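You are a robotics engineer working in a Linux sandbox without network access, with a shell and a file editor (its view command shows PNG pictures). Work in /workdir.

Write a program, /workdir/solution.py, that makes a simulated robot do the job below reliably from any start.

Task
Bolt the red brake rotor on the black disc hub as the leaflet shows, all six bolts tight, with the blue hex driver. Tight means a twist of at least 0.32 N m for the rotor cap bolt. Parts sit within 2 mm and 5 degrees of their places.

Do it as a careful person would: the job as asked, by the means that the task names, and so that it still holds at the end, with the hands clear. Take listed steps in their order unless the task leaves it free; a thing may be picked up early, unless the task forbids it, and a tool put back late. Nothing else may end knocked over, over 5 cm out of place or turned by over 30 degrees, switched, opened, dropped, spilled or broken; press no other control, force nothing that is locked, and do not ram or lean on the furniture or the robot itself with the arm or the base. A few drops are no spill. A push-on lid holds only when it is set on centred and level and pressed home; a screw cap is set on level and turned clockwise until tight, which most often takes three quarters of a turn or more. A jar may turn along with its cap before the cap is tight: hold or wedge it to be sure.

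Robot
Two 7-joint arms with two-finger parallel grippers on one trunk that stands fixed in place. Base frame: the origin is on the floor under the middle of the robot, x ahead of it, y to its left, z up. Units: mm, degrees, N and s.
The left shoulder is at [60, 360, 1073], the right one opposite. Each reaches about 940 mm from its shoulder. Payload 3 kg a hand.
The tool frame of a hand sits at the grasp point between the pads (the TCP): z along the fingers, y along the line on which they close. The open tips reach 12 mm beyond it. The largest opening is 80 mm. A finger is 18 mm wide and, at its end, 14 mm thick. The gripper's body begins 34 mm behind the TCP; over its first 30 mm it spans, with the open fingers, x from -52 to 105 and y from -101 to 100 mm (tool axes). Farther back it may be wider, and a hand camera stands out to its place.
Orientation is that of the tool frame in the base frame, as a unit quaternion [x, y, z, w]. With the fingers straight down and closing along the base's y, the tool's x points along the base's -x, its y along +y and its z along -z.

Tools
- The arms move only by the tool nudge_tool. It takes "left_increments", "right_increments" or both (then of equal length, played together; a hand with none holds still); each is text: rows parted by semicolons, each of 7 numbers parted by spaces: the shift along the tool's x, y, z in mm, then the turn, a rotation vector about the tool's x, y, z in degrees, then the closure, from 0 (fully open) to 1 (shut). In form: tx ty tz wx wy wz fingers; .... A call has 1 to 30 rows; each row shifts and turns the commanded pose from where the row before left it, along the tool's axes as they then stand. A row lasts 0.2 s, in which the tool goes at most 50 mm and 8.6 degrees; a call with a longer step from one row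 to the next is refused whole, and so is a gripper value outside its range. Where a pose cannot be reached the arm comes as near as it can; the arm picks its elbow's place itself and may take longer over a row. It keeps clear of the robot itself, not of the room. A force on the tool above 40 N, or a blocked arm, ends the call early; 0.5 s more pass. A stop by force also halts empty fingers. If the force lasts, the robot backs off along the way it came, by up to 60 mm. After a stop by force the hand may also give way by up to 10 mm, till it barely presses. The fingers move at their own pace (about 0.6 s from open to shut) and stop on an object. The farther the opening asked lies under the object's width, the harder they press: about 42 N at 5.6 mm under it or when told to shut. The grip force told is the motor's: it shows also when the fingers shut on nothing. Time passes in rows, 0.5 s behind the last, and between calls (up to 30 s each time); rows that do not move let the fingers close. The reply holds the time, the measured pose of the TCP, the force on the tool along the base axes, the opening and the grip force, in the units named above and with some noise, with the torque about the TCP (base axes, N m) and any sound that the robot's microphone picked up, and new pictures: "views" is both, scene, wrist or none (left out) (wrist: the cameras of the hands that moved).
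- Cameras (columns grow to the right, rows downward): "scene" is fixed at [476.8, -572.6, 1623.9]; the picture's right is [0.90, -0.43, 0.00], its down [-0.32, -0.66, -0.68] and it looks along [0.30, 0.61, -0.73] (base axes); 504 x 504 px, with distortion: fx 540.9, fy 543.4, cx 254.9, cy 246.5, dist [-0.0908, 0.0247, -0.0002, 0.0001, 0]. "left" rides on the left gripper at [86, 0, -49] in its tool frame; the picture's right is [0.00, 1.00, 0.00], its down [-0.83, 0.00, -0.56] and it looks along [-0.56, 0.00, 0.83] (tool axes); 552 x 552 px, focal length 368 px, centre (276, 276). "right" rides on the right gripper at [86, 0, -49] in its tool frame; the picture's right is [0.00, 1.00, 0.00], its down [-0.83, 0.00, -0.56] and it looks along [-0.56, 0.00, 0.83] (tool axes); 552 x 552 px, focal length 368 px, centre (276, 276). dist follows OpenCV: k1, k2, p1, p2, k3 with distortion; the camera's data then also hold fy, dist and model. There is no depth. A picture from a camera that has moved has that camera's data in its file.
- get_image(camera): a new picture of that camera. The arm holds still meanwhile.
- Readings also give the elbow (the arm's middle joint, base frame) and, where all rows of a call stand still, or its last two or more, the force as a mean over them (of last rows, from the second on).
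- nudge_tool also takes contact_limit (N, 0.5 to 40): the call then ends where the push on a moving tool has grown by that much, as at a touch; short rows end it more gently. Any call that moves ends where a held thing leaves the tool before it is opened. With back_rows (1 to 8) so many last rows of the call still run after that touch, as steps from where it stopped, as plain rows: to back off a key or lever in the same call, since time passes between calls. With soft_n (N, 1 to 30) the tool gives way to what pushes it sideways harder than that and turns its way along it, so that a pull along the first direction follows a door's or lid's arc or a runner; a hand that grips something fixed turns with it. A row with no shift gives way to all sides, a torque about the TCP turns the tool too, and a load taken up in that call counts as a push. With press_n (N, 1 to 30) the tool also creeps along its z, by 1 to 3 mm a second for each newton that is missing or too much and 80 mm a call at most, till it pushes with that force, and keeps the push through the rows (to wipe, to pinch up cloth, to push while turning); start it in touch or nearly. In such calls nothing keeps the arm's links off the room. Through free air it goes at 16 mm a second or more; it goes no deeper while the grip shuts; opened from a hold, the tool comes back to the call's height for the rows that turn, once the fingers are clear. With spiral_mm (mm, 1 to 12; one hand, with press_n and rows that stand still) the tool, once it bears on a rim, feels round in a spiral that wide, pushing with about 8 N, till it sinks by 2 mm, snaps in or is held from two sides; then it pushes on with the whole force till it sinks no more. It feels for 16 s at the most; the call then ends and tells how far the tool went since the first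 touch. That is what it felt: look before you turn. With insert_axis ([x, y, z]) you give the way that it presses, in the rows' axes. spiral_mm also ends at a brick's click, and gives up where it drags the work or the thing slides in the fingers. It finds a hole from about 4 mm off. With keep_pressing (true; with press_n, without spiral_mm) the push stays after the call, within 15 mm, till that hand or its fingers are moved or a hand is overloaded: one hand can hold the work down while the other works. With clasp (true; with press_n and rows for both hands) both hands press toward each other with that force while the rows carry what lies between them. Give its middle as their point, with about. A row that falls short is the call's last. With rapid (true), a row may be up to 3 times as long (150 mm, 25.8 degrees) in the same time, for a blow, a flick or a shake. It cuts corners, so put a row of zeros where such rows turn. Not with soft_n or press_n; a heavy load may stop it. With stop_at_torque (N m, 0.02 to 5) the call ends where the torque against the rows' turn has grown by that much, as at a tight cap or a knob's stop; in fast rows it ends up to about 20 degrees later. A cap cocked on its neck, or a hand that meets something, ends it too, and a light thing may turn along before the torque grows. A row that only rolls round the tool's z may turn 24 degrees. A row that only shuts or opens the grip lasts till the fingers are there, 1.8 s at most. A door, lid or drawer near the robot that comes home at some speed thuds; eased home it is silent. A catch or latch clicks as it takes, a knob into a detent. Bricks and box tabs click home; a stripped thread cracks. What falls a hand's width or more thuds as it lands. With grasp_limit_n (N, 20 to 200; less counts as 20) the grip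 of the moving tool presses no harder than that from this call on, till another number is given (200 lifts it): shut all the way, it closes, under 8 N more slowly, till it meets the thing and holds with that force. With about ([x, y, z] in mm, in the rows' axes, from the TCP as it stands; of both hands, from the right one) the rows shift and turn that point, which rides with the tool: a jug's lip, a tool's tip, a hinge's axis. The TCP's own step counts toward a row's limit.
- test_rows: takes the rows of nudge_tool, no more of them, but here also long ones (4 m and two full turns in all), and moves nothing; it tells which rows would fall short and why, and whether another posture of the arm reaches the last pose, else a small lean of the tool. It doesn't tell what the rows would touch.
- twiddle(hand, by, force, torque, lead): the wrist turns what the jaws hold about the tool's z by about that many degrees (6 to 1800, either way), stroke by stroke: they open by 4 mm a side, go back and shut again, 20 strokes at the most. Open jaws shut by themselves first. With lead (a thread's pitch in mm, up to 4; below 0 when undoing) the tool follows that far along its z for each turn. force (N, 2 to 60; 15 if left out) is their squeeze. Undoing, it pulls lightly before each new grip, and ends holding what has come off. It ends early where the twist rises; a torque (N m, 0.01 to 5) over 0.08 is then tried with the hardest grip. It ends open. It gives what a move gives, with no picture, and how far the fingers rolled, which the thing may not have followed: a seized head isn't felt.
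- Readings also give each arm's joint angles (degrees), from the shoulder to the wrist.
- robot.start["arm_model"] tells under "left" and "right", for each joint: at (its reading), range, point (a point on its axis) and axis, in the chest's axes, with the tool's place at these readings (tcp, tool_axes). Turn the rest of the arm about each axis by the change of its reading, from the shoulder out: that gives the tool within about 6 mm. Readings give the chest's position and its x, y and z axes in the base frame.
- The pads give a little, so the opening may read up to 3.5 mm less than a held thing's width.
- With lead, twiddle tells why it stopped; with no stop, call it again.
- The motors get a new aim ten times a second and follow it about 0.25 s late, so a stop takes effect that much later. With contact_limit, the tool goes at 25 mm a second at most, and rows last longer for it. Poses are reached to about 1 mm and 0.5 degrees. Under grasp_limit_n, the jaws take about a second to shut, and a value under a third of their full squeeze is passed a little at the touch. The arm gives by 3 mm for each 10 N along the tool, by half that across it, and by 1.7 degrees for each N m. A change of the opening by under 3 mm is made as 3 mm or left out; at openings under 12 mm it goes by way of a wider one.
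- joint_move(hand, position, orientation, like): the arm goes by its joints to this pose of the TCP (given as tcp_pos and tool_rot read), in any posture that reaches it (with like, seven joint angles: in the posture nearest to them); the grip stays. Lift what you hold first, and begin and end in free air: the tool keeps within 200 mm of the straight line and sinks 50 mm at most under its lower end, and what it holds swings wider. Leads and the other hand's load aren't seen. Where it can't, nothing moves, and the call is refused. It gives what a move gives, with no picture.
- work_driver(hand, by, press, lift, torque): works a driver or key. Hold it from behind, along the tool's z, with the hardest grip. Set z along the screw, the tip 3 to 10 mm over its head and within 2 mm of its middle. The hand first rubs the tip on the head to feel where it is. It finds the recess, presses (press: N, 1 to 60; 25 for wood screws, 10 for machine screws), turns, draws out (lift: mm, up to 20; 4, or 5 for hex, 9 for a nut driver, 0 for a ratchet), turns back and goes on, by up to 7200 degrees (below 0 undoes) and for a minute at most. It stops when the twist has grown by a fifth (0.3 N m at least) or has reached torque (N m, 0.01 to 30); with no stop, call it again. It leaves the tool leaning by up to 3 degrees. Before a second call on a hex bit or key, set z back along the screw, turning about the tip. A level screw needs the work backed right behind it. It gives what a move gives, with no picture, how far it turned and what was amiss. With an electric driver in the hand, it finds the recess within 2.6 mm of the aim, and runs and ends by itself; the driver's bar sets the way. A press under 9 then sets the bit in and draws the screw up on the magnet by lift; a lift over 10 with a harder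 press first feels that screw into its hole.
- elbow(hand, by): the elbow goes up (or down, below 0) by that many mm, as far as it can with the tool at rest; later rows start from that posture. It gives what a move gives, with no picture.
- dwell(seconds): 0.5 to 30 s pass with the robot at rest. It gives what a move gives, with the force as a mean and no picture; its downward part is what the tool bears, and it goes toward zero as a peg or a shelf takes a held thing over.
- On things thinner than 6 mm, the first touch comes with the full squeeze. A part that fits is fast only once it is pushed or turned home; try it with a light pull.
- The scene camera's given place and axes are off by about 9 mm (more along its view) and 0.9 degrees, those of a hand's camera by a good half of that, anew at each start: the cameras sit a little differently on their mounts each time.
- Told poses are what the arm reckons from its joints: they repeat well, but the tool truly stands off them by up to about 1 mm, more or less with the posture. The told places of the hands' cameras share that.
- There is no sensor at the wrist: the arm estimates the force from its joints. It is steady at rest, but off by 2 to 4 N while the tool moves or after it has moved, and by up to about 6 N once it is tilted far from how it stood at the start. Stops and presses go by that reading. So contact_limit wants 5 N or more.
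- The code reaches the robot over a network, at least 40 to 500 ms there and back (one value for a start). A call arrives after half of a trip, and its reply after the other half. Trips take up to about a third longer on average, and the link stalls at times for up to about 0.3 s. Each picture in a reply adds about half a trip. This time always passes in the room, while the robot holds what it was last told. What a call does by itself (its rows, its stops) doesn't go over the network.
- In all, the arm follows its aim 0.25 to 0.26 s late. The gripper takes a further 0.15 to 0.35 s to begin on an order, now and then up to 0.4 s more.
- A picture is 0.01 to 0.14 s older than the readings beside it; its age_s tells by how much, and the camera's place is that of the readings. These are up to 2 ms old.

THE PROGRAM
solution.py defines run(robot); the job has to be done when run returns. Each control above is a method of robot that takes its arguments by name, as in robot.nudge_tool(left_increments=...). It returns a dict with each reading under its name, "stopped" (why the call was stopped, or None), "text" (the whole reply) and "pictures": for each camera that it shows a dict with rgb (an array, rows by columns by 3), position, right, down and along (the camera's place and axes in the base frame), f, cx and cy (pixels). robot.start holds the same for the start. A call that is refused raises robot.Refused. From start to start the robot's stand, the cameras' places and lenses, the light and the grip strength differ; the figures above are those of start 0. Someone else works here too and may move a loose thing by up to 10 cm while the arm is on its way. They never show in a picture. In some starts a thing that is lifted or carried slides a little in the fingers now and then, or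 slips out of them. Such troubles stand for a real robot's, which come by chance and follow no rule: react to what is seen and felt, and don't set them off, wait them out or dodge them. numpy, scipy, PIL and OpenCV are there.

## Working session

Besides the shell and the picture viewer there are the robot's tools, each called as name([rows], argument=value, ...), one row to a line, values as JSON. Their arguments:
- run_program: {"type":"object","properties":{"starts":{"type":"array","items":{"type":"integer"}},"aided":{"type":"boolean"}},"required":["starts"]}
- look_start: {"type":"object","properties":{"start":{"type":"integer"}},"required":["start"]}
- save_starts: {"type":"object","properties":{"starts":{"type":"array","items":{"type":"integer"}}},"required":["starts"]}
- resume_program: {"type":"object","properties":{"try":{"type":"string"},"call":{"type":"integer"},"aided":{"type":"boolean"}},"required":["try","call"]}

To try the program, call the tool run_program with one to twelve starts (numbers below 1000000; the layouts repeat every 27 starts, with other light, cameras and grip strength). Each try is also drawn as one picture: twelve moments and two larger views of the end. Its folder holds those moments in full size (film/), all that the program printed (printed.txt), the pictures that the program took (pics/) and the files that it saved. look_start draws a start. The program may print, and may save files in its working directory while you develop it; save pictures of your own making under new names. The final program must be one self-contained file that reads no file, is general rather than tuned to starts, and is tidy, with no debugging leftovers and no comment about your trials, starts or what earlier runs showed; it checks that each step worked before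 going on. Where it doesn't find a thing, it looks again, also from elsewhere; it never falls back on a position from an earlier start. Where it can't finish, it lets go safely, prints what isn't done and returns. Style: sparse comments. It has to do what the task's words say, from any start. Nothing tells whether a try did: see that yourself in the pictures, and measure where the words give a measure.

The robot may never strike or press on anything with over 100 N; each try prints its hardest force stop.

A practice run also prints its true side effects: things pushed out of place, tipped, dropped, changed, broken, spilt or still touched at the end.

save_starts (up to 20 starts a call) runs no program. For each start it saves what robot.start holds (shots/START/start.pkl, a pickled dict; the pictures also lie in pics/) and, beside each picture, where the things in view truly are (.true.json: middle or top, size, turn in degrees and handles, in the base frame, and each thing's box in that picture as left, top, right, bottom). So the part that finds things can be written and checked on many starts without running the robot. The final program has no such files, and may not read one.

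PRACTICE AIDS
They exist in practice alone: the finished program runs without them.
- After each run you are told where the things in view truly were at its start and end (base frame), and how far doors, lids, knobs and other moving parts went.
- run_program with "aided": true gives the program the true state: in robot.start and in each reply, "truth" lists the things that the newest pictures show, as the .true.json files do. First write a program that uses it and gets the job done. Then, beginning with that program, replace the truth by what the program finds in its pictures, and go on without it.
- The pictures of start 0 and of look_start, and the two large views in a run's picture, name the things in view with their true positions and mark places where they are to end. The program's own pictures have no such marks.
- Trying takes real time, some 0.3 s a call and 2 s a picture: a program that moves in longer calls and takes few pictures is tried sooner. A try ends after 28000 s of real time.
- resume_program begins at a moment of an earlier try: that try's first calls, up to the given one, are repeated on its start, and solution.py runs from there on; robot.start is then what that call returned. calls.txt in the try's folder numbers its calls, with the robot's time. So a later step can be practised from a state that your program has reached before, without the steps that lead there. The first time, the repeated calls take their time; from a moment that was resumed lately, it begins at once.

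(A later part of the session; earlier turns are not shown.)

View /workdir/runs/049_start165/film.png

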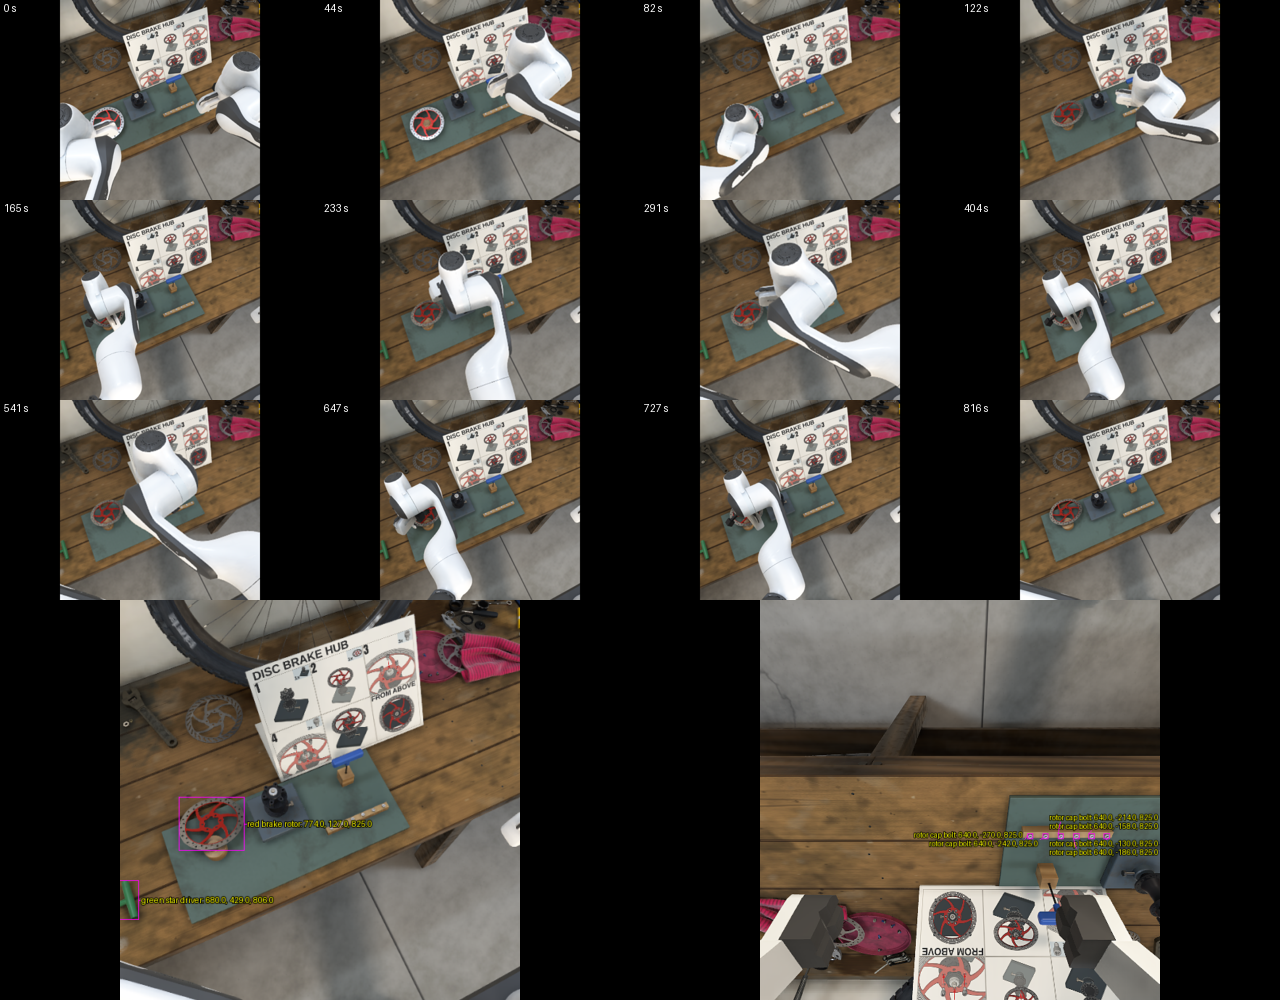

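```bash
cd /workdir; ls; ls dev; cat build.sh; wc -l dev/*.py; cat dev/a_head.py dev/b_vis.py
```

```text
build.sh
dev
dev_018
dev_024
dev_031
dev_032
dev_033
dev_041
dev_047
pics
resume.sh
runs
shots
solution.py
start0
v
a_head.py
b_vis.py
base.py
c_parts.py
cal1.npy
calL.pkl
calR.pkl
d_arm.py
dep.sh
drop.py
drop1.py
e1.py
e10.py
e2.py
e3.py
e4.py
e5.py
e6.py
e7.py
e8.py
e9.py
e_job.py
ed.py
h_rotor0.py
h_rotor1.py
load.py
log.py
m1.py
m2.py
m3.py
m4.py
mont.py
multi.py
off.py
rect.npy
show.py
stop3.py
str.sh
t1.py
t10.py
t11.py
t12.py
t13.py
t14.py
t15.py
t16.py
t2.py
t20.py
t21.py
t22.py
t23.py
t24.py
t25.py
t26.py
t27.py
t28.py
t3.py
t30.py
t31.py
t32.py
t33.py
t34.py
t35.py
t36.py
t4.py
t40.py
t41.py
t42.py
t43.py
t44.py
t45.py
t46.py
t47.py
t48.py
t49.py
t5.py
t50.py
t51.py
t52.py
t53.py
t54.py
t55.py
t56.py
t57.py
t58.py
t6.py
t7.py
t8.py
t9.py
z_debug.py
#!/bin/bash
# build.sh [final | extra files]
cd /workdir
if [ "$1" = final ]; then cat dev/{a_head,b_vis,c_parts,d_arm,e_job}.py | grep -v '#D$' > solution.py
else cat dev/{a_head,b_vis,c_parts,d_arm,e_job,z_debug}.py "$@" > solution.py; fi
python3 -c "import ast;ast.parse(open('solution.py').read())" && wc -l solution.py
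    75 dev/a_head.py
   277 dev/b_vis.py
    60 dev/base.py
   108 dev/c_parts.py
   205 dev/d_arm.py
    26 dev/drop.py
    42 dev/drop1.py
    27 dev/e1.py
    14 dev/e10.py
    34 dev/e2.py
    21 dev/e3.py
    26 dev/e4.py
    21 dev/e5.py
    20 dev/e6.py
    17 dev/e7.py
    15 dev/e8.py
    27 dev/e9.py
   633 dev/e_job.py
     5 dev/ed.py
    17 dev/h_rotor0.py
     3 dev/h_rotor1.py
    56 dev/load.py
    16 dev/log.py
    44 dev/m1.py
    25 dev/m2.py
    33 dev/m3.py
    12 dev/m4.py
     8 dev/mont.py
    13 dev/multi.py
    51 dev/off.py
    12 dev/show.py
     8 dev/stop3.py
    19 dev/t1.py
    24 dev/t10.py
    15 dev/t11.py
    11 dev/t12.py
    13 dev/t13.py
    11 dev/t14.py
    10 dev/t15.py
    20 dev/t16.py
    31 dev/t2.py
    21 dev/t20.py
    28 dev/t21.py
    13 dev/t22.py
    12 dev/t23.py
    21 dev/t24.py
    14 dev/t25.py
     8 dev/t26.py
    17 dev/t27.py
    12 dev/t28.py
    58 dev/t3.py
    15 dev/t30.py
    12 dev/t31.py
    22 dev/t32.py
    10 dev/t33.py
    25 dev/t34.py
    44 dev/t35.py
    13 dev/t36.py
    13 dev/t4.py
    26 dev/t40.py
    13 dev/t41.py
    15 dev/t42.py
    12 dev/t43.py
    18 dev/t44.py
     9 dev/t45.py
     6 dev/t46.py
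    10 dev/t47.py
    22 dev/t48.py
    38 dev/t49.py
    12 dev/t5.py
     8 dev/t50.py
    19 dev/t51.py
     6 dev/t52.py
    11 dev/t53.py
    28 dev/t54.py
     7 dev/t55.py
    48 dev/t56.py
    23 dev/t57.py
    15 dev/t58.py
    14 dev/t6.py
    11 dev/t7.py
    13 dev/t8.py
    15 dev/t9.py
    98 dev/z_debug.py
  2960 total
"""Bolts the brake rotor on the disc hub: the left arm sets the rotor, the right arm fits and drives the bolts."""
import cv2
import numpy as np
from scipy.ndimage import map_coordinates
from scipy.optimize import differential_evolution, least_squares
from scipy.spatial.transform import Rotation

UP = np.array([0.0, 0.0, 1.0])
DOWN = np.diag([-1.0, 1.0, -1.0])


class Trouble(Exception):
    pass


def vec(x=0.0, y=0.0, z=0.0):
    return np.array([x, y, z], float)


def rot(axis, degrees):
    return Rotation.from_euler(axis, degrees, degrees=True).as_matrix()


def spin(vector):
    return Rotation.from_rotvec(vector, degrees=True).as_matrix()


def polar(radius, degrees, z=0.0):
    a = np.radians(degrees)
    return np.stack(np.broadcast_arrays(radius * np.cos(a), radius * np.sin(a), z), -1)


def bearing(v):
    return np.degrees(np.arctan2(v[1], v[0]))


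def level(v):
    return np.hypot(v[0], v[1])


def wrap(angle, period=360.0):
    return (angle + period / 2) % period - period / 2


def unit(v):
    return v / (np.linalg.norm(v, axis=-1, keepdims=True) + 1e-9)


class Pose:
    def __init__(self, p, R=np.eye(3)):
        self.p, self.R = np.array(p, float), np.array(R, float)

    def __call__(self, points):
        return np.asarray(points, float) @ self.R.T + self.p

    def __matmul__(self, other):
        return Pose(self(other.p), self.R @ other.R)

    def inverse(self):
        return Pose(-self.p @ self.R, self.R.T)

    def moved(self, shift, turn=(0, 0, 0)):
        return Pose(self.p + shift, spin(turn) @ self.R)

    @property
    def yaw(self):
        return bearing(self.R[:, 0])

    @property
    def tilt(self):
        return np.degrees(np.arccos(min(1.0, abs(self.R[2, 2]))))


def upright(p, yaw):
    return Pose(p, rot('z', yaw))


# ---------------------------------------------------------------- pictures

CHANNELS = {'light': (.33, .34, .33), 'dark': (-.33, -.34, -.33), 'red': (1, -.7, -.3), 'blue': (-.7, -.3, 1),
            'wood': (1, -.3, -.7), 'cool': (0, .5, .5), 'crimson': (1, -1.5, .5)}
CAMERA = Pose([86, 0, -48.9], Rotation.from_matrix([[0, -.8271, -.5621], [1, 0, 0], [0, -.5621, .8271]]).as_matrix())


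class View:
    """A hand camera's picture. mount, the camera's offset from its nominal place, is shared by its pictures."""

    def __init__(self, picture, tcp, mount, opening):
        axes = np.array([picture['right'], picture['down'], picture['along']]).T
        self.tool = Pose(tcp, Rotation.from_matrix(axes).as_matrix() @ CAMERA.R.T)
        self.nominal = self.tool @ CAMERA
        self.rgb = picture['rgb'].astype(np.float32)
        self.f, self.centre = picture['f'], np.array([picture['cx'], picture['cy']]) - 0.5
        self.mount, self.opening = mount, opening
        self.cache = {'all': np.ones(self.rgb.shape[:2], np.float32)}
        self.hide_fingers()

    def hide_fingers(self):
        self.cache['free'] = self.cache['all'].copy()
        for side in (1, -1):
            for ys, zs in (((-.5, 15), (-5, 12)), ((8, 30), (-34, -4))):
                self.hide(self.tool(box((-9.5, 9.5), side * (self.opening / 2 + np.array(ys)), zs)))

    def hide(self, solid):
        cv2.fillConvexPoly(self.cache['free'], cv2.convexHull(self.project(solid).astype(np.int32)), 0)

    def camera(self, mount=None):
        mount = self.mount if mount is None else mount
        return self.nominal @ Pose(mount[:3], spin(mount[3:]))

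    def project(self, points, mount=None):
        q = self.camera(mount).inverse()(points)
        return q[..., :2] / np.maximum(q[..., 2:], 1.0) * self.f + self.centre

    def channel(self, name):
        if name not in self.cache:
            if name in CHANNELS:
                image = cv2.GaussianBlur(self.rgb @ np.float32(CHANNELS[name]), (0, 0), 0.7)
            elif name == 'black':
                light = self.channel('light')
                image = np.clip(2.6 - 3 * light / np.median(light), 0, 1)
            elif name == 'log':
                image = np.log(self.channel('light') + 8)
            elif name == 'streak':
                image = cv2.morphologyEx(self.channel('log'), cv2.MORPH_BLACKHAT, np.ones((13, 13)))
            elif name == 'gloom':
                image = -60 * self.channel('log')
            else:
                image = self.channel(name[:-4]) / (self.channel('light') + 15)
            self.cache[name] = image
        return self.cache[name]

    def sample(self, name, uv):
        return map_coordinates(self.channel(name), [uv[..., 1], uv[..., 0]], order=1)

    def plan(self, name, centre, half, step):
        """The level plane through centre as seen from above (rows along y), and where the picture covers it."""
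        axis = np.arange(-half, half + step / 2, step)
        grid = np.dstack([*np.meshgrid(axis, axis), np.zeros((len(axis),) * 2)]) + centre
        uv = self.project(grid).astype(np.float32)
        image, free = (cv2.remap(self.channel(n), uv[..., 0], uv[..., 1], cv2.INTER_LINEAR) for n in (name, 'free'))
        return image, free > 0.99


class Edge:
    """A closed flat outline, counterclockwise round where the channel is high, on a wall that deep."""

    def __init__(self, points, channel, wall=0.0, step=4.0):
        ring = np.vstack([points, points[:1]])
        s = np.r_[0, np.cumsum(np.linalg.norm(np.diff(ring, axis=0), axis=1))]
        at = np.linspace(0, s[-1], max(6, int(s[-1] / step)), endpoint=False) + 0.3

        def on_ring(d):
            return np.stack([np.interp(d, s, ring[:, i], period=s[-1]) for i in range(3)], -1)

        self.points, self.tangents = on_ring(at), unit(on_ring(at + step / 4) - on_ring(at - step / 4))
        self.channel, self.wall = channel, wall

    def samples(self, camera):
        outward = np.cross(self.tangents, UP)
        sight = self.points - camera.p
        shows_wall = np.sum(outward * sight, 1) < 0
        normals = unit(np.cross(sight, self.tangents))
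        return self.points - np.outer(shows_wall, UP) * self.wall, normals


class Solid:
    """A convex body on which the channel is high; it is seen by its silhouette."""

    def __init__(self, points, channel, step=4.0):
        self.points, self.channel, self.step = np.reshape(points, (-1, 3)), channel, step

    def samples(self, camera):
        q = camera.inverse()(self.points)
        hull = cv2.convexHull(np.float32(q[:, :2] / np.maximum(q[:, 2:], 1.0)), returnPoints=False).ravel()
        ring = self.points[np.r_[hull, hull[0]]]
        s = np.r_[0, np.cumsum(np.linalg.norm(np.diff(ring, axis=0), axis=1))]
        at = np.arange(self.step / 2, s[-1], self.step)
        points = np.stack([np.interp(at, s, ring[:, i]) for i in range(3)], -1)
        tangents = np.diff(ring, axis=0)[np.searchsorted(s, at) - 1]
        return points, unit(np.cross(tangents, points - camera.p))


class Line:
    """A straight edge; the channel falls toward outward."""

    def __init__(self, start, end, outward, channel, n=10):
        self.points, self.outward, self.channel = np.linspace(start, end, n), outward, channel

    def samples(self, camera):
        normals = unit(np.cross(self.points - camera.p, self.points[-1] - self.points[0]))
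        return self.points, normals * np.sign(normals @ self.outward)[:, None]


def circle(radius, centre=(0, 0, 0), n=24):
    return polar(radius, np.arange(n) * 360 / n) + centre


def cylinder(radius, low, high, centre=(0, 0, 0)):
    return np.vstack([circle(radius, vec(z=z) + centre) for z in (low, high)])


def box(xs, ys, zs):
    return np.array([[x, y, z] for x in xs for y in ys for z in zs], float)


def find_edges(view, model, pose, reach, within='free'):
    """Model points in view, their normals in the picture, and the best edge within reach pixels of each."""
    camera = pose.inverse() @ view.camera()
    offsets = np.arange(-reach - 1.5, reach + 1.6, 0.5)
    found = []
    for channel in sorted({piece.channel for piece in model}):
        points, normals = map(np.vstack, zip(*(piece.samples(camera) for piece in model if piece.channel == channel)))
        uv = view.project(pose(points))
        normals = unit((normals @ camera.R)[:, :2])
        line = uv[:, None] + offsets[:, None] * normals[:, None]
        seen = view.sample(within, line[:, [0, -1]]).min(1) > 0.99
        points, normals, uv, line = points[seen], normals[seen], uv[seen], line[seen]
        profile = view.sample(channel, line)
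        fall, inner = profile[:, :-4] - profile[:, 4:], offsets[2:-2]
        peaks = (fall[:, 1:-1] >= fall[:, :-2]) & (fall[:, 1:-1] > fall[:, 2:])
        best = np.argmax(peaks * fall[:, 1:-1] * np.exp(-0.5 * (inner[1:-1] / reach) ** 2), 1) + 1
        row = np.arange(len(best))
        a, b, c = fall[row, best - 1], fall[row, best], fall[row, best + 1]
        offset = inner[best] + 0.25 * (a - c) / np.minimum(a - 2 * b + c, -1e-6)
        weight = peaks[row, best - 1] * np.clip((b - 2) / (4 + 0.1 * view.sample('light', uv)), 0, 1)
        found.append(np.c_[points, normals, uv + np.clip(offset, -reach, reach)[:, None] * normals, weight])
    return np.vstack(found)


LEVEL, FLAT, FREE = (0, 1, 2, 5), (0, 1, 5), (0, 1, 2, 3, 4, 5)


def pad_outline(opening):
    edges = [((8.7, 9.55, -3), (8.7, 9.5, 9.5), (0, 1, 0)), ((-7.5, 8, -4.75), (7.5, 8, -4.75), (0, 1, 0)),
             ((8.7, 7.5, 11.06), (8.7, 1.5, 11.06), (0, 0, 1)), ((-8.7, 1.5, -4.3), (-8.7, 6.5, -4.3), (-1, 0, 0))]
    return [Line(*((np.add(p, vec(y=opening / 2)) * side) for p in (a, b)), np.multiply(out, side), 'dark')
            for side in ([1, 1, 1], [1, -1, 1]) for a, b, out in edges]


def softened(miss, scale):
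    return np.sign(miss) * scale * np.sqrt(np.log1p((miss / scale) ** 2))


def misses(view, pose, edges, mount=None):
    return np.sum((view.project(pose(edges[:, :3]), mount) - edges[:, 5:7]) * edges[:, 3:5], 1)


def match(model, views, pose):
    """The share of the outline that lies on edges, in the picture where it is least."""
    found = [(v, find_edges(v, model, pose, 2)) for v in views]
    return min(np.sum((abs(misses(v, pose, e)) < 1) & (e[:, 7] > 0.25)) / max(len(e), 10) for v, e in found)


def fit(model, views, pose, free=LEVEL, reaches=(6, 4, 2.5, 2), calibrate=False):
    """Refines the free parts of a pose and, on request, the camera's mount."""
    mount, n = views[0].mount, len(free)

    def changed(x):
        step = np.zeros(6)
        step[list(free)] = x[:n]
        return pose.moved(step[:3], step[3:])

    def cost(x):
        at, trial = changed(x), mount + x[n:] if calibrate else None
        miss = np.concatenate([misses(v, fixed or at, e, trial) for v, fixed, e in found])
        prior = trial / np.repeat([5, .5 if model else .01], 3) if calibrate else []
        return np.r_[softened(miss, reach / 4) * np.sqrt(weights), prior, x[:n] * 0.02]

    for reach in reaches:
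        found = [(v, None, find_edges(v, model, pose, reach)) for v in views if model]
        if calibrate:
            found += [(v, v.tool, find_edges(v, pad_outline(v.opening), v.tool, reach, 'all')) for v in views]
        weights = np.concatenate([e[:, 7] for _, _, e in found])
        if weights.sum() < 4:
            break
        x = least_squares(cost, np.zeros(n + 6 * calibrate), x_scale='jac', max_nfev=15).x
        pose = changed(x)
        if calibrate:
            mount += x[n:]
    return pose


def seat_camera(views):
    """Finds the camera's place on its mount from the finger pads, which stay put while the background changes."""
    view = views[0]
    points, normals = map(np.vstack, zip(*(line.samples(CAMERA) for line in pad_outline(view.opening))))
    across = 3 * unit((normals @ CAMERA.R)[:, :2])
    shifts = box(*[np.arange(-18, 18.5)] * 2, np.arange(-22, 22.5))
    q = CAMERA.inverse()(points) - shifts[:, None]
    uv = np.float32(q[..., :2] / q[..., 2:] * view.f + view.centre)
    step = np.mean([v.sample('log', uv + across) - v.sample('log', uv - across) for v in views], 0)
    step = np.clip(step, -.2, .6).reshape(len(shifts), 8, -1).mean(2)
    view.mount[:] = *shifts[np.argmax(step[:, [0, 1, 4, 5]].min(1) + step.mean(1))], 0, 0, 0
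    fit([], views, view.tool, (), calibrate=True)
    for v in views:
        v.hide_fingers()


def stencil(polygons, half, step, yaw):
    """A plan-view template from (outline, value) pairs."""
    fine, size = step / 4, int(half / step) * 2 + 1
    image = np.zeros((size * 4,) * 2, np.float32)
    for outline, value in polygons:
        pixels = (outline @ rot('z', yaw).T)[:, :2] / fine + size * 2 - 0.5
        cv2.fillPoly(image, [np.round(pixels).astype(np.int32)], value)
    return cv2.resize(image, (size, size), interpolation=cv2.INTER_AREA)


def correlate(image, template):
    return cv2.filter2D(np.float32(image), -1, np.float32(template), borderType=cv2.BORDER_CONSTANT)


def peak(score, centre, step):
    row, column = np.unravel_index(np.argmax(score), score.shape)
    return score[row, column], centre + vec(column - score.shape[1] // 2, row - score.shape[0] // 2) * step


def densest(views, mark, size, centre, half):
    """The point of a box round which all the pictures show most of a mark: a channel and its least value."""
    grid = centre + box(*(np.arange(-h, h + 1, 8) for h in half))
    score = 1.0
    for view in views:
        blur = size * view.f / np.linalg.norm(view.camera().p - centre)
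        view.cache['density'] = cv2.GaussianBlur(np.float32(view.channel(mark[0]) > mark[1]), (0, 0), blur)
        score = score * (view.sample('density', view.project(grid)) + 0.01)
    return Pose(grid[np.argmax(score)]) if score.max() > 0.05 ** len(views) else None


def hunt(views, sketch, centre, half, tilt, yaw):
    """The pose, however tilted, that lays a sketch's points on their marks, or beside them where it says so."""
    maps = []
    for view in views:
        for points, (channel, least), on in sketch:
            marked = view.channel(channel) > least
            image = np.sqrt(cv2.distanceTransform(np.uint8(~marked), cv2.DIST_L2, 3)) if on else 3 * marked
            maps.append((view, points, np.float32(np.where(view.channel('free'), image, 1))))

    def turns(x):
        return spin(x[:, 3:] * [1, 1, 0]) @ spin(x[:, 3:] * [0, 0, 1])

    def cost(x):
        R, total = turns(x.T).transpose(0, 2, 1), 0
        for view, points, image in maps:
            uv = np.float32(view.project(points @ R + x.T[:, None, :3] + centre))
            total += cv2.remap(image, uv[..., 0], uv[..., 1], cv2.INTER_LINEAR, borderValue=3).mean(1)
        return total

    bounds = [(-b, b) for b in (half, half, half, tilt, tilt, yaw)]
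    x = min((differential_evolution(cost, bounds, maxiter=80, popsize=60, tol=0, recombination=0.9, seed=seed, polish=False,
                                    updating='deferred', vectorized=True) for seed in range(2)), key=lambda r: r.fun).x
    return Pose(centre + x[:3], turns(x[None])[0])
```

```bash
cd /workdir; cat dev/c_parts.py dev/d_arm.py
```

```text
# ---------------------------------------------------------------- the parts

HOLE_RADIUS = 22.0
HOLES = -3.0 + 60 * np.arange(6)

# Rotor: the origin is the middle of its top face. A window is given by radius and the angles of its two sides.
WINDOW = np.array([[29.5, -15, 14], [31, -19.2, 19.6], [34, -18.7, 23.7], [36, -17.8, 25.9], [39, -16.1, 29.5],
                   [42, -14.5, 32.5], [45, -12.7, 35.7], [48, -11.1, 38.4], [51, -9.2, 41.3], [54, -7.5, 43.9],
                   [57, -5.6, 46.6], [60, -3.9, 48.8], [62, -2.5, 48.6], [63, 0, 46]])
WINDOWS = [np.vstack([polar(WINDOW[:, 0], WINDOW[:, 2]), polar(63, np.arange(42, 0, -4)),
                      polar(WINDOW[::-1, 0], WINDOW[::-1, 1]), polar(29.5, np.arange(-10, 14, 5))]) @ rot('z', a)
           for a in range(0, 360, 60)]
ROTOR = ([Edge(w, 'red', wall=2) for w in WINDOWS]
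         + [Edge(circle(65.2, n=90), 'red'), Edge(circle(79.7, n=90), 'light', wall=0.8)]
         + [Edge(circle(2.4, polar(69 if k % 2 else 74.5, 10 * k, -0.3)), 'dark', step=2.5) for k in range(36)])
SPOKES, PANES = (np.vstack([polar(rows[:, 0], rows[:, 1:].mean(1) + a) for a in range(first, 360, 60)])
                 for rows, first in ((WINDOW[1:-2:2], 30), (WINDOW[3:-3:2], 0)))
RED = 'crimsonness', 0.65
ROTOR_SKETCH = [(np.vstack([SPOKES, circle(25, n=12), circle(64, n=18)]), RED, True),
                (np.vstack([PANES, circle(8, n=6), circle(72, n=18)]), RED, False)]
PEG_HEIGHT = 30.0

# Hub: the origin is on its axis, level with the tops of the six bosses.
HUB_HEIGHT, UNDER_FLANGE = 121.0, -21.6
CAP = [Solid(cylinder(9.45, 4.8, 9.8), 'light', 2)]
FLANGES = [Solid(cylinder(29, z, z + 3.3), 'dark') for z in (UNDER_FLANGE, -71.5)]
HUB_BODY = CAP + FLANGES
HUB_HOLES = [Edge(circle(2.3, polar(HOLE_RADIUS, a)), 'dark', step=1.5) for a in HOLES]


def find_hub(view, centre, half, z):
    step, score = 2.0, 0
    for height, outer, inner, weight in ((-19, 27, 0, 1), (-70, 27, 0, 1), (9, 7, 0, -.7), (0, 21, 14, .7),
                                         (-19, 42, 34, -1), (-70, 42, 34, -1)):
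        image = np.multiply(*view.plan('black', vec(centre[0], centre[1], z + height), half + 44, step))
        ring = stencil([(circle(outer), 1), (circle(inner), 0)], outer + 2, step, 0)
        score = score + weight * correlate(image, ring / ring.sum())
    score, p = peak(score, vec(centre[0], centre[1], z), step)
    return Pose(p) if score > 1.0 else None


def fit_hub(views, guess):
    body = fit(HUB_BODY, views, guess, (0, 1, 2), (9, 6, 4, 2.5))

    def hole_contrast(yaw):
        holes = body.p + polar(HOLE_RADIUS, HOLES + yaw)[:, None]
        return sum(np.median(v.sample('log', v.project(holes + circle(3.5, n=12))), 1).sum()
                   - v.sample('log', v.project(holes + circle(1, n=6))).mean(1).sum() for v in views)

    yaw = max(np.arange(-30, 30), key=hole_contrast)
    return fit(HUB_BODY + HUB_HOLES, views, upright(body.p, yaw), reaches=(3, 2, 2))


def oblong(x, y):
    return np.array([[-x, -y, 0], [x, -y, 0], [x, y, 0], [-x, y, 0]], float)


# Rack: the origin is the middle of its top face; it runs along its y.
RACK_HEIGHT = 18.0
SLOTS = [vec(y=y) for y in range(70, -71, -28)]
RACK = [Solid(box((-7.1, 7.1), (-81.8, 81.8), (-RACK_HEIGHT, 0)), 'wood', 3)]


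def head_at(top):
    return Edge(circle(4.0, top - UP * 0.7), 'cool', step=1.2)


# Bolt: the origin is the middle of the head's top.
HEAD_HEIGHT, BOLT_LENGTH = 5.0, 13.0
HEAD = [head_at(vec())]
RECESS = [Edge(circle(2.2, vec(z=-0.3)), 'dark', step=0.8)]
SHANK = [Solid(cylinder(2.35, 1.25 - BOLT_LENGTH, -6), 'cool', 0.5)]


def find_rack(view, centre, half, board):
    middle, step, found = vec(centre[0], centre[1], board + RACK_HEIGHT / 2), 2.0, []
    image, covered = view.plan('woodness', middle, half + 108, step)
    wood = np.clip(5 * image - 0.5, 0, 1) * covered
    for yaw in range(-45, 46, 3):
        t = stencil([(oblong(32, 102), -1), (oblong(8, 82), 1)], 108, step, yaw)
        found.append((*peak(correlate(wood, t / np.where(t > 0, t[t > 0].sum(), -t[t < 0].sum())), middle, step), yaw))
    score, p, yaw = max(found, key=lambda f: f[0])
    return upright(p + UP * RACK_HEIGHT / 2, yaw) if score > 0.55 else None


# Driver: the origin is the middle of the handle, which runs along its x. Block: the origin is the mouth of its hole.
def rounded_box(x, y, z, r):
    ball = np.vstack([circle(r * np.cos(a), vec(z=r * np.sin(a)), 16) for a in np.radians(np.arange(-90, 91, 22.5))])
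    return box((r - x, x - r), (r - y, y - r), (r - z, z - r))[:, None] + ball


TIP = vec(z=-113.7)
HANDLE = [Solid(rounded_box(38.7, 8.25, 9.35, 4.5), 'blue', 1.5)]
SHAFT = [Solid(cylinder(1.65, 0, 35), 'gloom', 1), Line((-1.75, -0.7, 0), (-1.75, 0.7, 0), (-1, 0, 0), 'gloom', 30)]
BLUE = 'blueness', 0.45
DRIVER_SKETCH = [(box((-36, -18, 0, 18, 36), (-6, 6), (-7, 7)), BLUE, True), (box([0], [0], range(-28, -12, 3)), BLUE, True),
                 (box([0], [0], range(-110, -36, 4)), ('streak', 0.4), True)]
BLOCK_HEIGHT = 39.5
BLOCK = [Solid(box((-15.9, 15.9), (-15.9, 15.9), (-BLOCK_HEIGHT, 0)), 'wood', 3)]


def shaft_end(view, handle):
    """Follows the dark shaft outward; gives how far its end lies off the model's tip, along the handle."""
    along = np.arange(25, -35, -0.25)
    light = view.sample('log', view.project(handle(TIP + np.outer(along, vec(1)))))
    return along[np.argmax(light > np.median(light[:40]) + 0.5)] + 1.75


# ---------------------------------------------------------------- the arms

REACH, ROLLS = 709.0, (-112, 195)
FINGERTIP, PAD_HEEL = 12.0, vec(-9, 0, -4.75)
GRIP_WIDTHS = {'rotor': (14.8, 19.8), 'bolt': (4.3, 9.3), 'driver': (14.5, 19.5), 'fallen driver': (1.5, 20), 'fallen bolt': (2, 14)}
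# Boxes in the tool frame: the palm, the block on its back, the camera, the wrist and its knob.
HAND = [((-22, 22), (-104, 104), (-112, -34)), ((-52, 0), (-18, 18), (-85, -38)), ((0, 105), (-15, 15), (-104, -38)),
        ((-44, 44), (-44, 44), (-400, -100)), ((-75, -20), (-75, -20), (-150, -105))]
CORNERS = np.vstack([box(xs, ys, zs[1:]) for xs, ys, zs in HAND])


def hand_pose(p, yaw, pitch=0.0):
    """Fingers down. At yaw 0 the camera is on the robot's side; a pitch swings the fingers away from the camera."""
    return Pose(p, rot('z', yaw) @ rot('y', -pitch) @ DOWN)


def gap(boxes, points):
    return min(np.linalg.norm(points - np.clip(points, *np.transpose(b)), axis=1).min(initial=999) for b in boxes)


def swept(boxes):
    """The room that these boxes of the tool take on their way in along the fingers."""
    return [(xs, ys, (-400, zs[1])) for xs, ys, zs in boxes]


def fingers(opening):
    return [((-9.2, 9.2), sorted(side * (opening / 2 + np.array(ys))), (-34, front)) for side in (1, -1)
            for ys, front in (((0, 14.5), FINGERTIP), ((8, 30), -4))]


def hand_clearance(tool, points):
    return gap(swept(HAND), tool.inverse()(points))


def finger_clearance(tool, opening, points):
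    return gap(swept(fingers(opening)), tool.inverse()(points))


def lowest_fingertip(tool, opening):
    return tool(box((-9, 9), (-opening / 2 - 14, opening / 2 + 14), [FINGERTIP]))[:, 2].min()


class Arm:
    def __init__(self, robot, side):
        self.robot, self.side, self.hand = robot, side, 1 if side == 'right' else -1
        self.shoulder = robot.start['chest position'] + vec(60, -360 * self.hand)
        self.closure, self.opening, self.floor, self.holds, self.mount = 0.0, 80.0, 988.0, None, np.zeros(6)
        self.load = vec()
        self.read(robot.start)
        self.aim = self.source = self.pose

    def read(self, reply):
        names = 'tcp_pos', 'tool_rot', 'gripper_width', 'ft_force', 'torque'
        p, quaternion, self.width, self.force, torque = (reply[f'{self.side}_{name}'] for name in names)
        self.pose = Pose(p, Rotation.from_quat(quaternion).as_matrix())
        self.twist = -self.pose.R[:, 2] @ torque

    def spare(self, pose):
        """How much farther the arm could stretch at this pose."""
        x, y, z = pose.inverse()(self.shoulder) + vec(z=207)
        return REACH - np.hypot(z, np.hypot(x, y) - 88)

    def split(self, pose):
        """Place, lean (a rotation vector) and yaw, the yaw unwound to the wrist's range."""
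        lean = unit(np.cross(pose.R[:, 2], UP)) * pose.tilt
        azimuth = bearing(pose.p - self.shoulder)
        roll = self.hand * (bearing(spin(-lean) @ -pose.R[:, 0]) - azimuth)
        return np.r_[pose.p, lean, azimuth + self.hand * (wrap(roll - 45) + 45)]

    def can_roll(self, pose):
        return ROLLS[0] <= self.hand * (self.split(pose)[6] - bearing(pose.p - self.shoulder)) <= ROLLS[1]

    def reaches(self, pose):
        return self.spare(pose) >= 0 and self.can_roll(pose)

    def yaw_at(self, place, roll):
        return bearing(place - self.shoulder) + self.hand * roll

    def leaned(self, pose, pivot):
        """The pose, swung about the pivot toward the shoulder until the arm reaches it."""
        axis = unit(np.cross(UP, self.shoulder - pivot))
        for angle in np.arange(0, 45, 0.25):
            swung = Pose(pivot, spin(axis * angle)) @ pose.moved(-pivot)
            if self.spare(swung) >= 0:
                return swung
        raise Trouble(f'out of the {self.side} arm\'s reach')

    def increments(self, rows):
        return {f'{self.side}_increments': '; '.join(' '.join(f'{v:.4f}' for v in (*row, self.closure)) for row in rows)}

    def send(self, rows, **options):
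        """Runs the rows; tells whether one of the stops that were asked for ended them."""
        reply = self.robot.nudge_tool(**self.increments(rows), **options)
        self.read(reply)
        stop = reply['stopped']
        if stop or 'out of reach' in reply['text']:
            self.aim = self.pose
        if self.holds and (np.clip(self.width, *GRIP_WIDTHS[self.holds]) != self.width or 'left the tool' in (stop or '')):
            lost, self.holds = self.holds, None
            raise Trouble(f'the {lost} is not in the fingers')
        if stop and 'asked' not in stop and 'left the tool' not in stop and 'contact_limit' not in options:
            raise Trouble(f'the {self.side} hand was {stop}')
        return bool(stop)

    def path(self, goals, mm, degrees):
        """Poses in small steps from the aim through the goals, and the rows that lead to them."""
        poses, start = [self.aim], self.split(self.aim)
        for end in map(self.split, goals):
            step = end - start
            n = int(np.ceil(max(np.linalg.norm(step[:3]) / mm, np.linalg.norm(step[3:]) / degrees) - 1e-3))
            poses += [Pose(s[:3], spin(s[3:6]) @ rot('z', s[6]) @ DOWN) for s in np.linspace(start, end, n + 1)[1:]]
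            start = end
        steps = [a.inverse() @ b for a, b in zip(poses, poses[1:])]
        return poses, [[*step.p, *Rotation.from_matrix(step.R).as_rotvec(degrees=True)] for step in steps]

    def go(self, *goals, mm=45.0, degrees=8.0, hold=0, **options):
        poses, rows = self.path(goals, mm, degrees)
        rows += [[0] * 6] * hold
        for first in range(0, len(rows), 30):
            self.aim = poses[min(first + 30, len(poses) - 1)]
            if self.send(rows[first:first + 30], **options):
                return True
        return False

    def raised(self, pose):
        """The pose drawn back along the fingers, or lifted if they lie flat, until hand and load clear everything."""
        hanging = np.vstack([CORNERS, vec(z=FINGERTIP), self.load if self.holds else vec()])
        back = -pose.R[:, 2] if pose.tilt < 45 else UP
        return self.leaned(pose.moved(back / back[2] * max(0, self.floor - pose(hanging)[:, 2].min())), pose.p)

    def travel(self, goal, **options):
        self.go(self.raised(self.aim), self.raised(goal), goal, **options)

    def manages(self, *goals):
        """Asks the robot whether the arm can travel to these poses in turn."""
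        stations = [pose for goal in goals for pose in (self.raised(goal), goal, self.raised(goal))]
        _, rows = self.path([self.raised(self.aim), *stations[:-1]], 150, 35)
        return len(rows) <= 30 and self.robot.test_rows(**self.increments(rows))['text'].startswith('every row')

    def correct(self):
        """Takes half of the measured miss into the aim; the other half is the joints' friction."""
        turn = Rotation.from_matrix(self.pose.R @ self.aim.R.T).as_rotvec(degrees=True)
        self.aim = self.aim.moved((self.pose.p - self.aim.p) / 2, turn / 2)

    def settle(self, goal):
        for _ in range(3):
            self.go(goal, mm=4, hold=2)
            if level(self.pose.p - goal.p) < 0.4:
                break
            self.correct()

    def roll(self, angle, pivot, step, before=(), after=0, **options):
        """Turns about the tool's z through a point of the tool, clockwise as seen from above."""
        n = int(np.ceil(abs(angle) / min(step, max(8, 100 / (level(pivot) + 0.1)))))
        self.aim = self.aim @ Pose(pivot + vec(z=sum(before)), rot('z', angle)) @ Pose(-pivot)
        rows = [[0, 0, z, 0, 0, 0] for z in before] + [[0, 0, 0, 0, 0, angle / n]] * n + [[0] * 6] * after
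        return self.send(rows, about=pivot.round(2).tolist(), **options)

    def touch(self, goal, mm=1.0, limit=5, slack=2):
        """Goes toward the goal until something is in the way; tells whether something is."""
        way = unit(goal.p - self.aim.p)
        for _ in range(3):
            before = self.pose.p
            if not self.go(goal, mm=mm, contact_limit=limit) or (self.pose.p - before) @ way < 1:
                break
        return (goal.p - self.pose.p) @ way > slack

    def open(self, width):
        self.closure, self.opening, self.holds = 1 - width / 80, width, None
        self.go(hold=1)

    def shut(self, name, points):
        self.closure = 1.0
        self.go(hold=1)
        self.holds, self.source, self.load = name, self.pose, self.pose.inverse()(points)
        self.go(hold=1)

    def let_go(self):
        """Sets what the hand holds down where it was taken, and opens."""
        if self.holds:
            self.travel(self.leaned(self.source.moved(UP * 60), self.source.p), mm=25, hold=2)
            self.touch(self.source.moved(-UP), 2, 7)
        self.open(self.opening)

    def look(self):
        view = View(self.robot.get_image(camera=self.side)['pictures'][self.side], self.pose.p, self.mount, self.width)
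        self.pose = view.tool
        self.correct()
        return view

    def look_at(self, target, distance, roll=0.0, pitch=0.0):
        R = hand_pose(target, self.yaw_at(target, roll), pitch).R
        self.travel(self.leaned(Pose(target - R @ CAMERA(vec(z=distance)), R), target), hold=2)
        return self.look()

    def look_round(self, target, distance, turns):
        views = [self.look_at(target, distance, *turn) for turn in turns]
        if not self.mount.any():
            seat_camera(views)
        return views

    def park(self):
        self.travel(hand_pose(vec(400, -400 * self.hand, 1150), 0))
```

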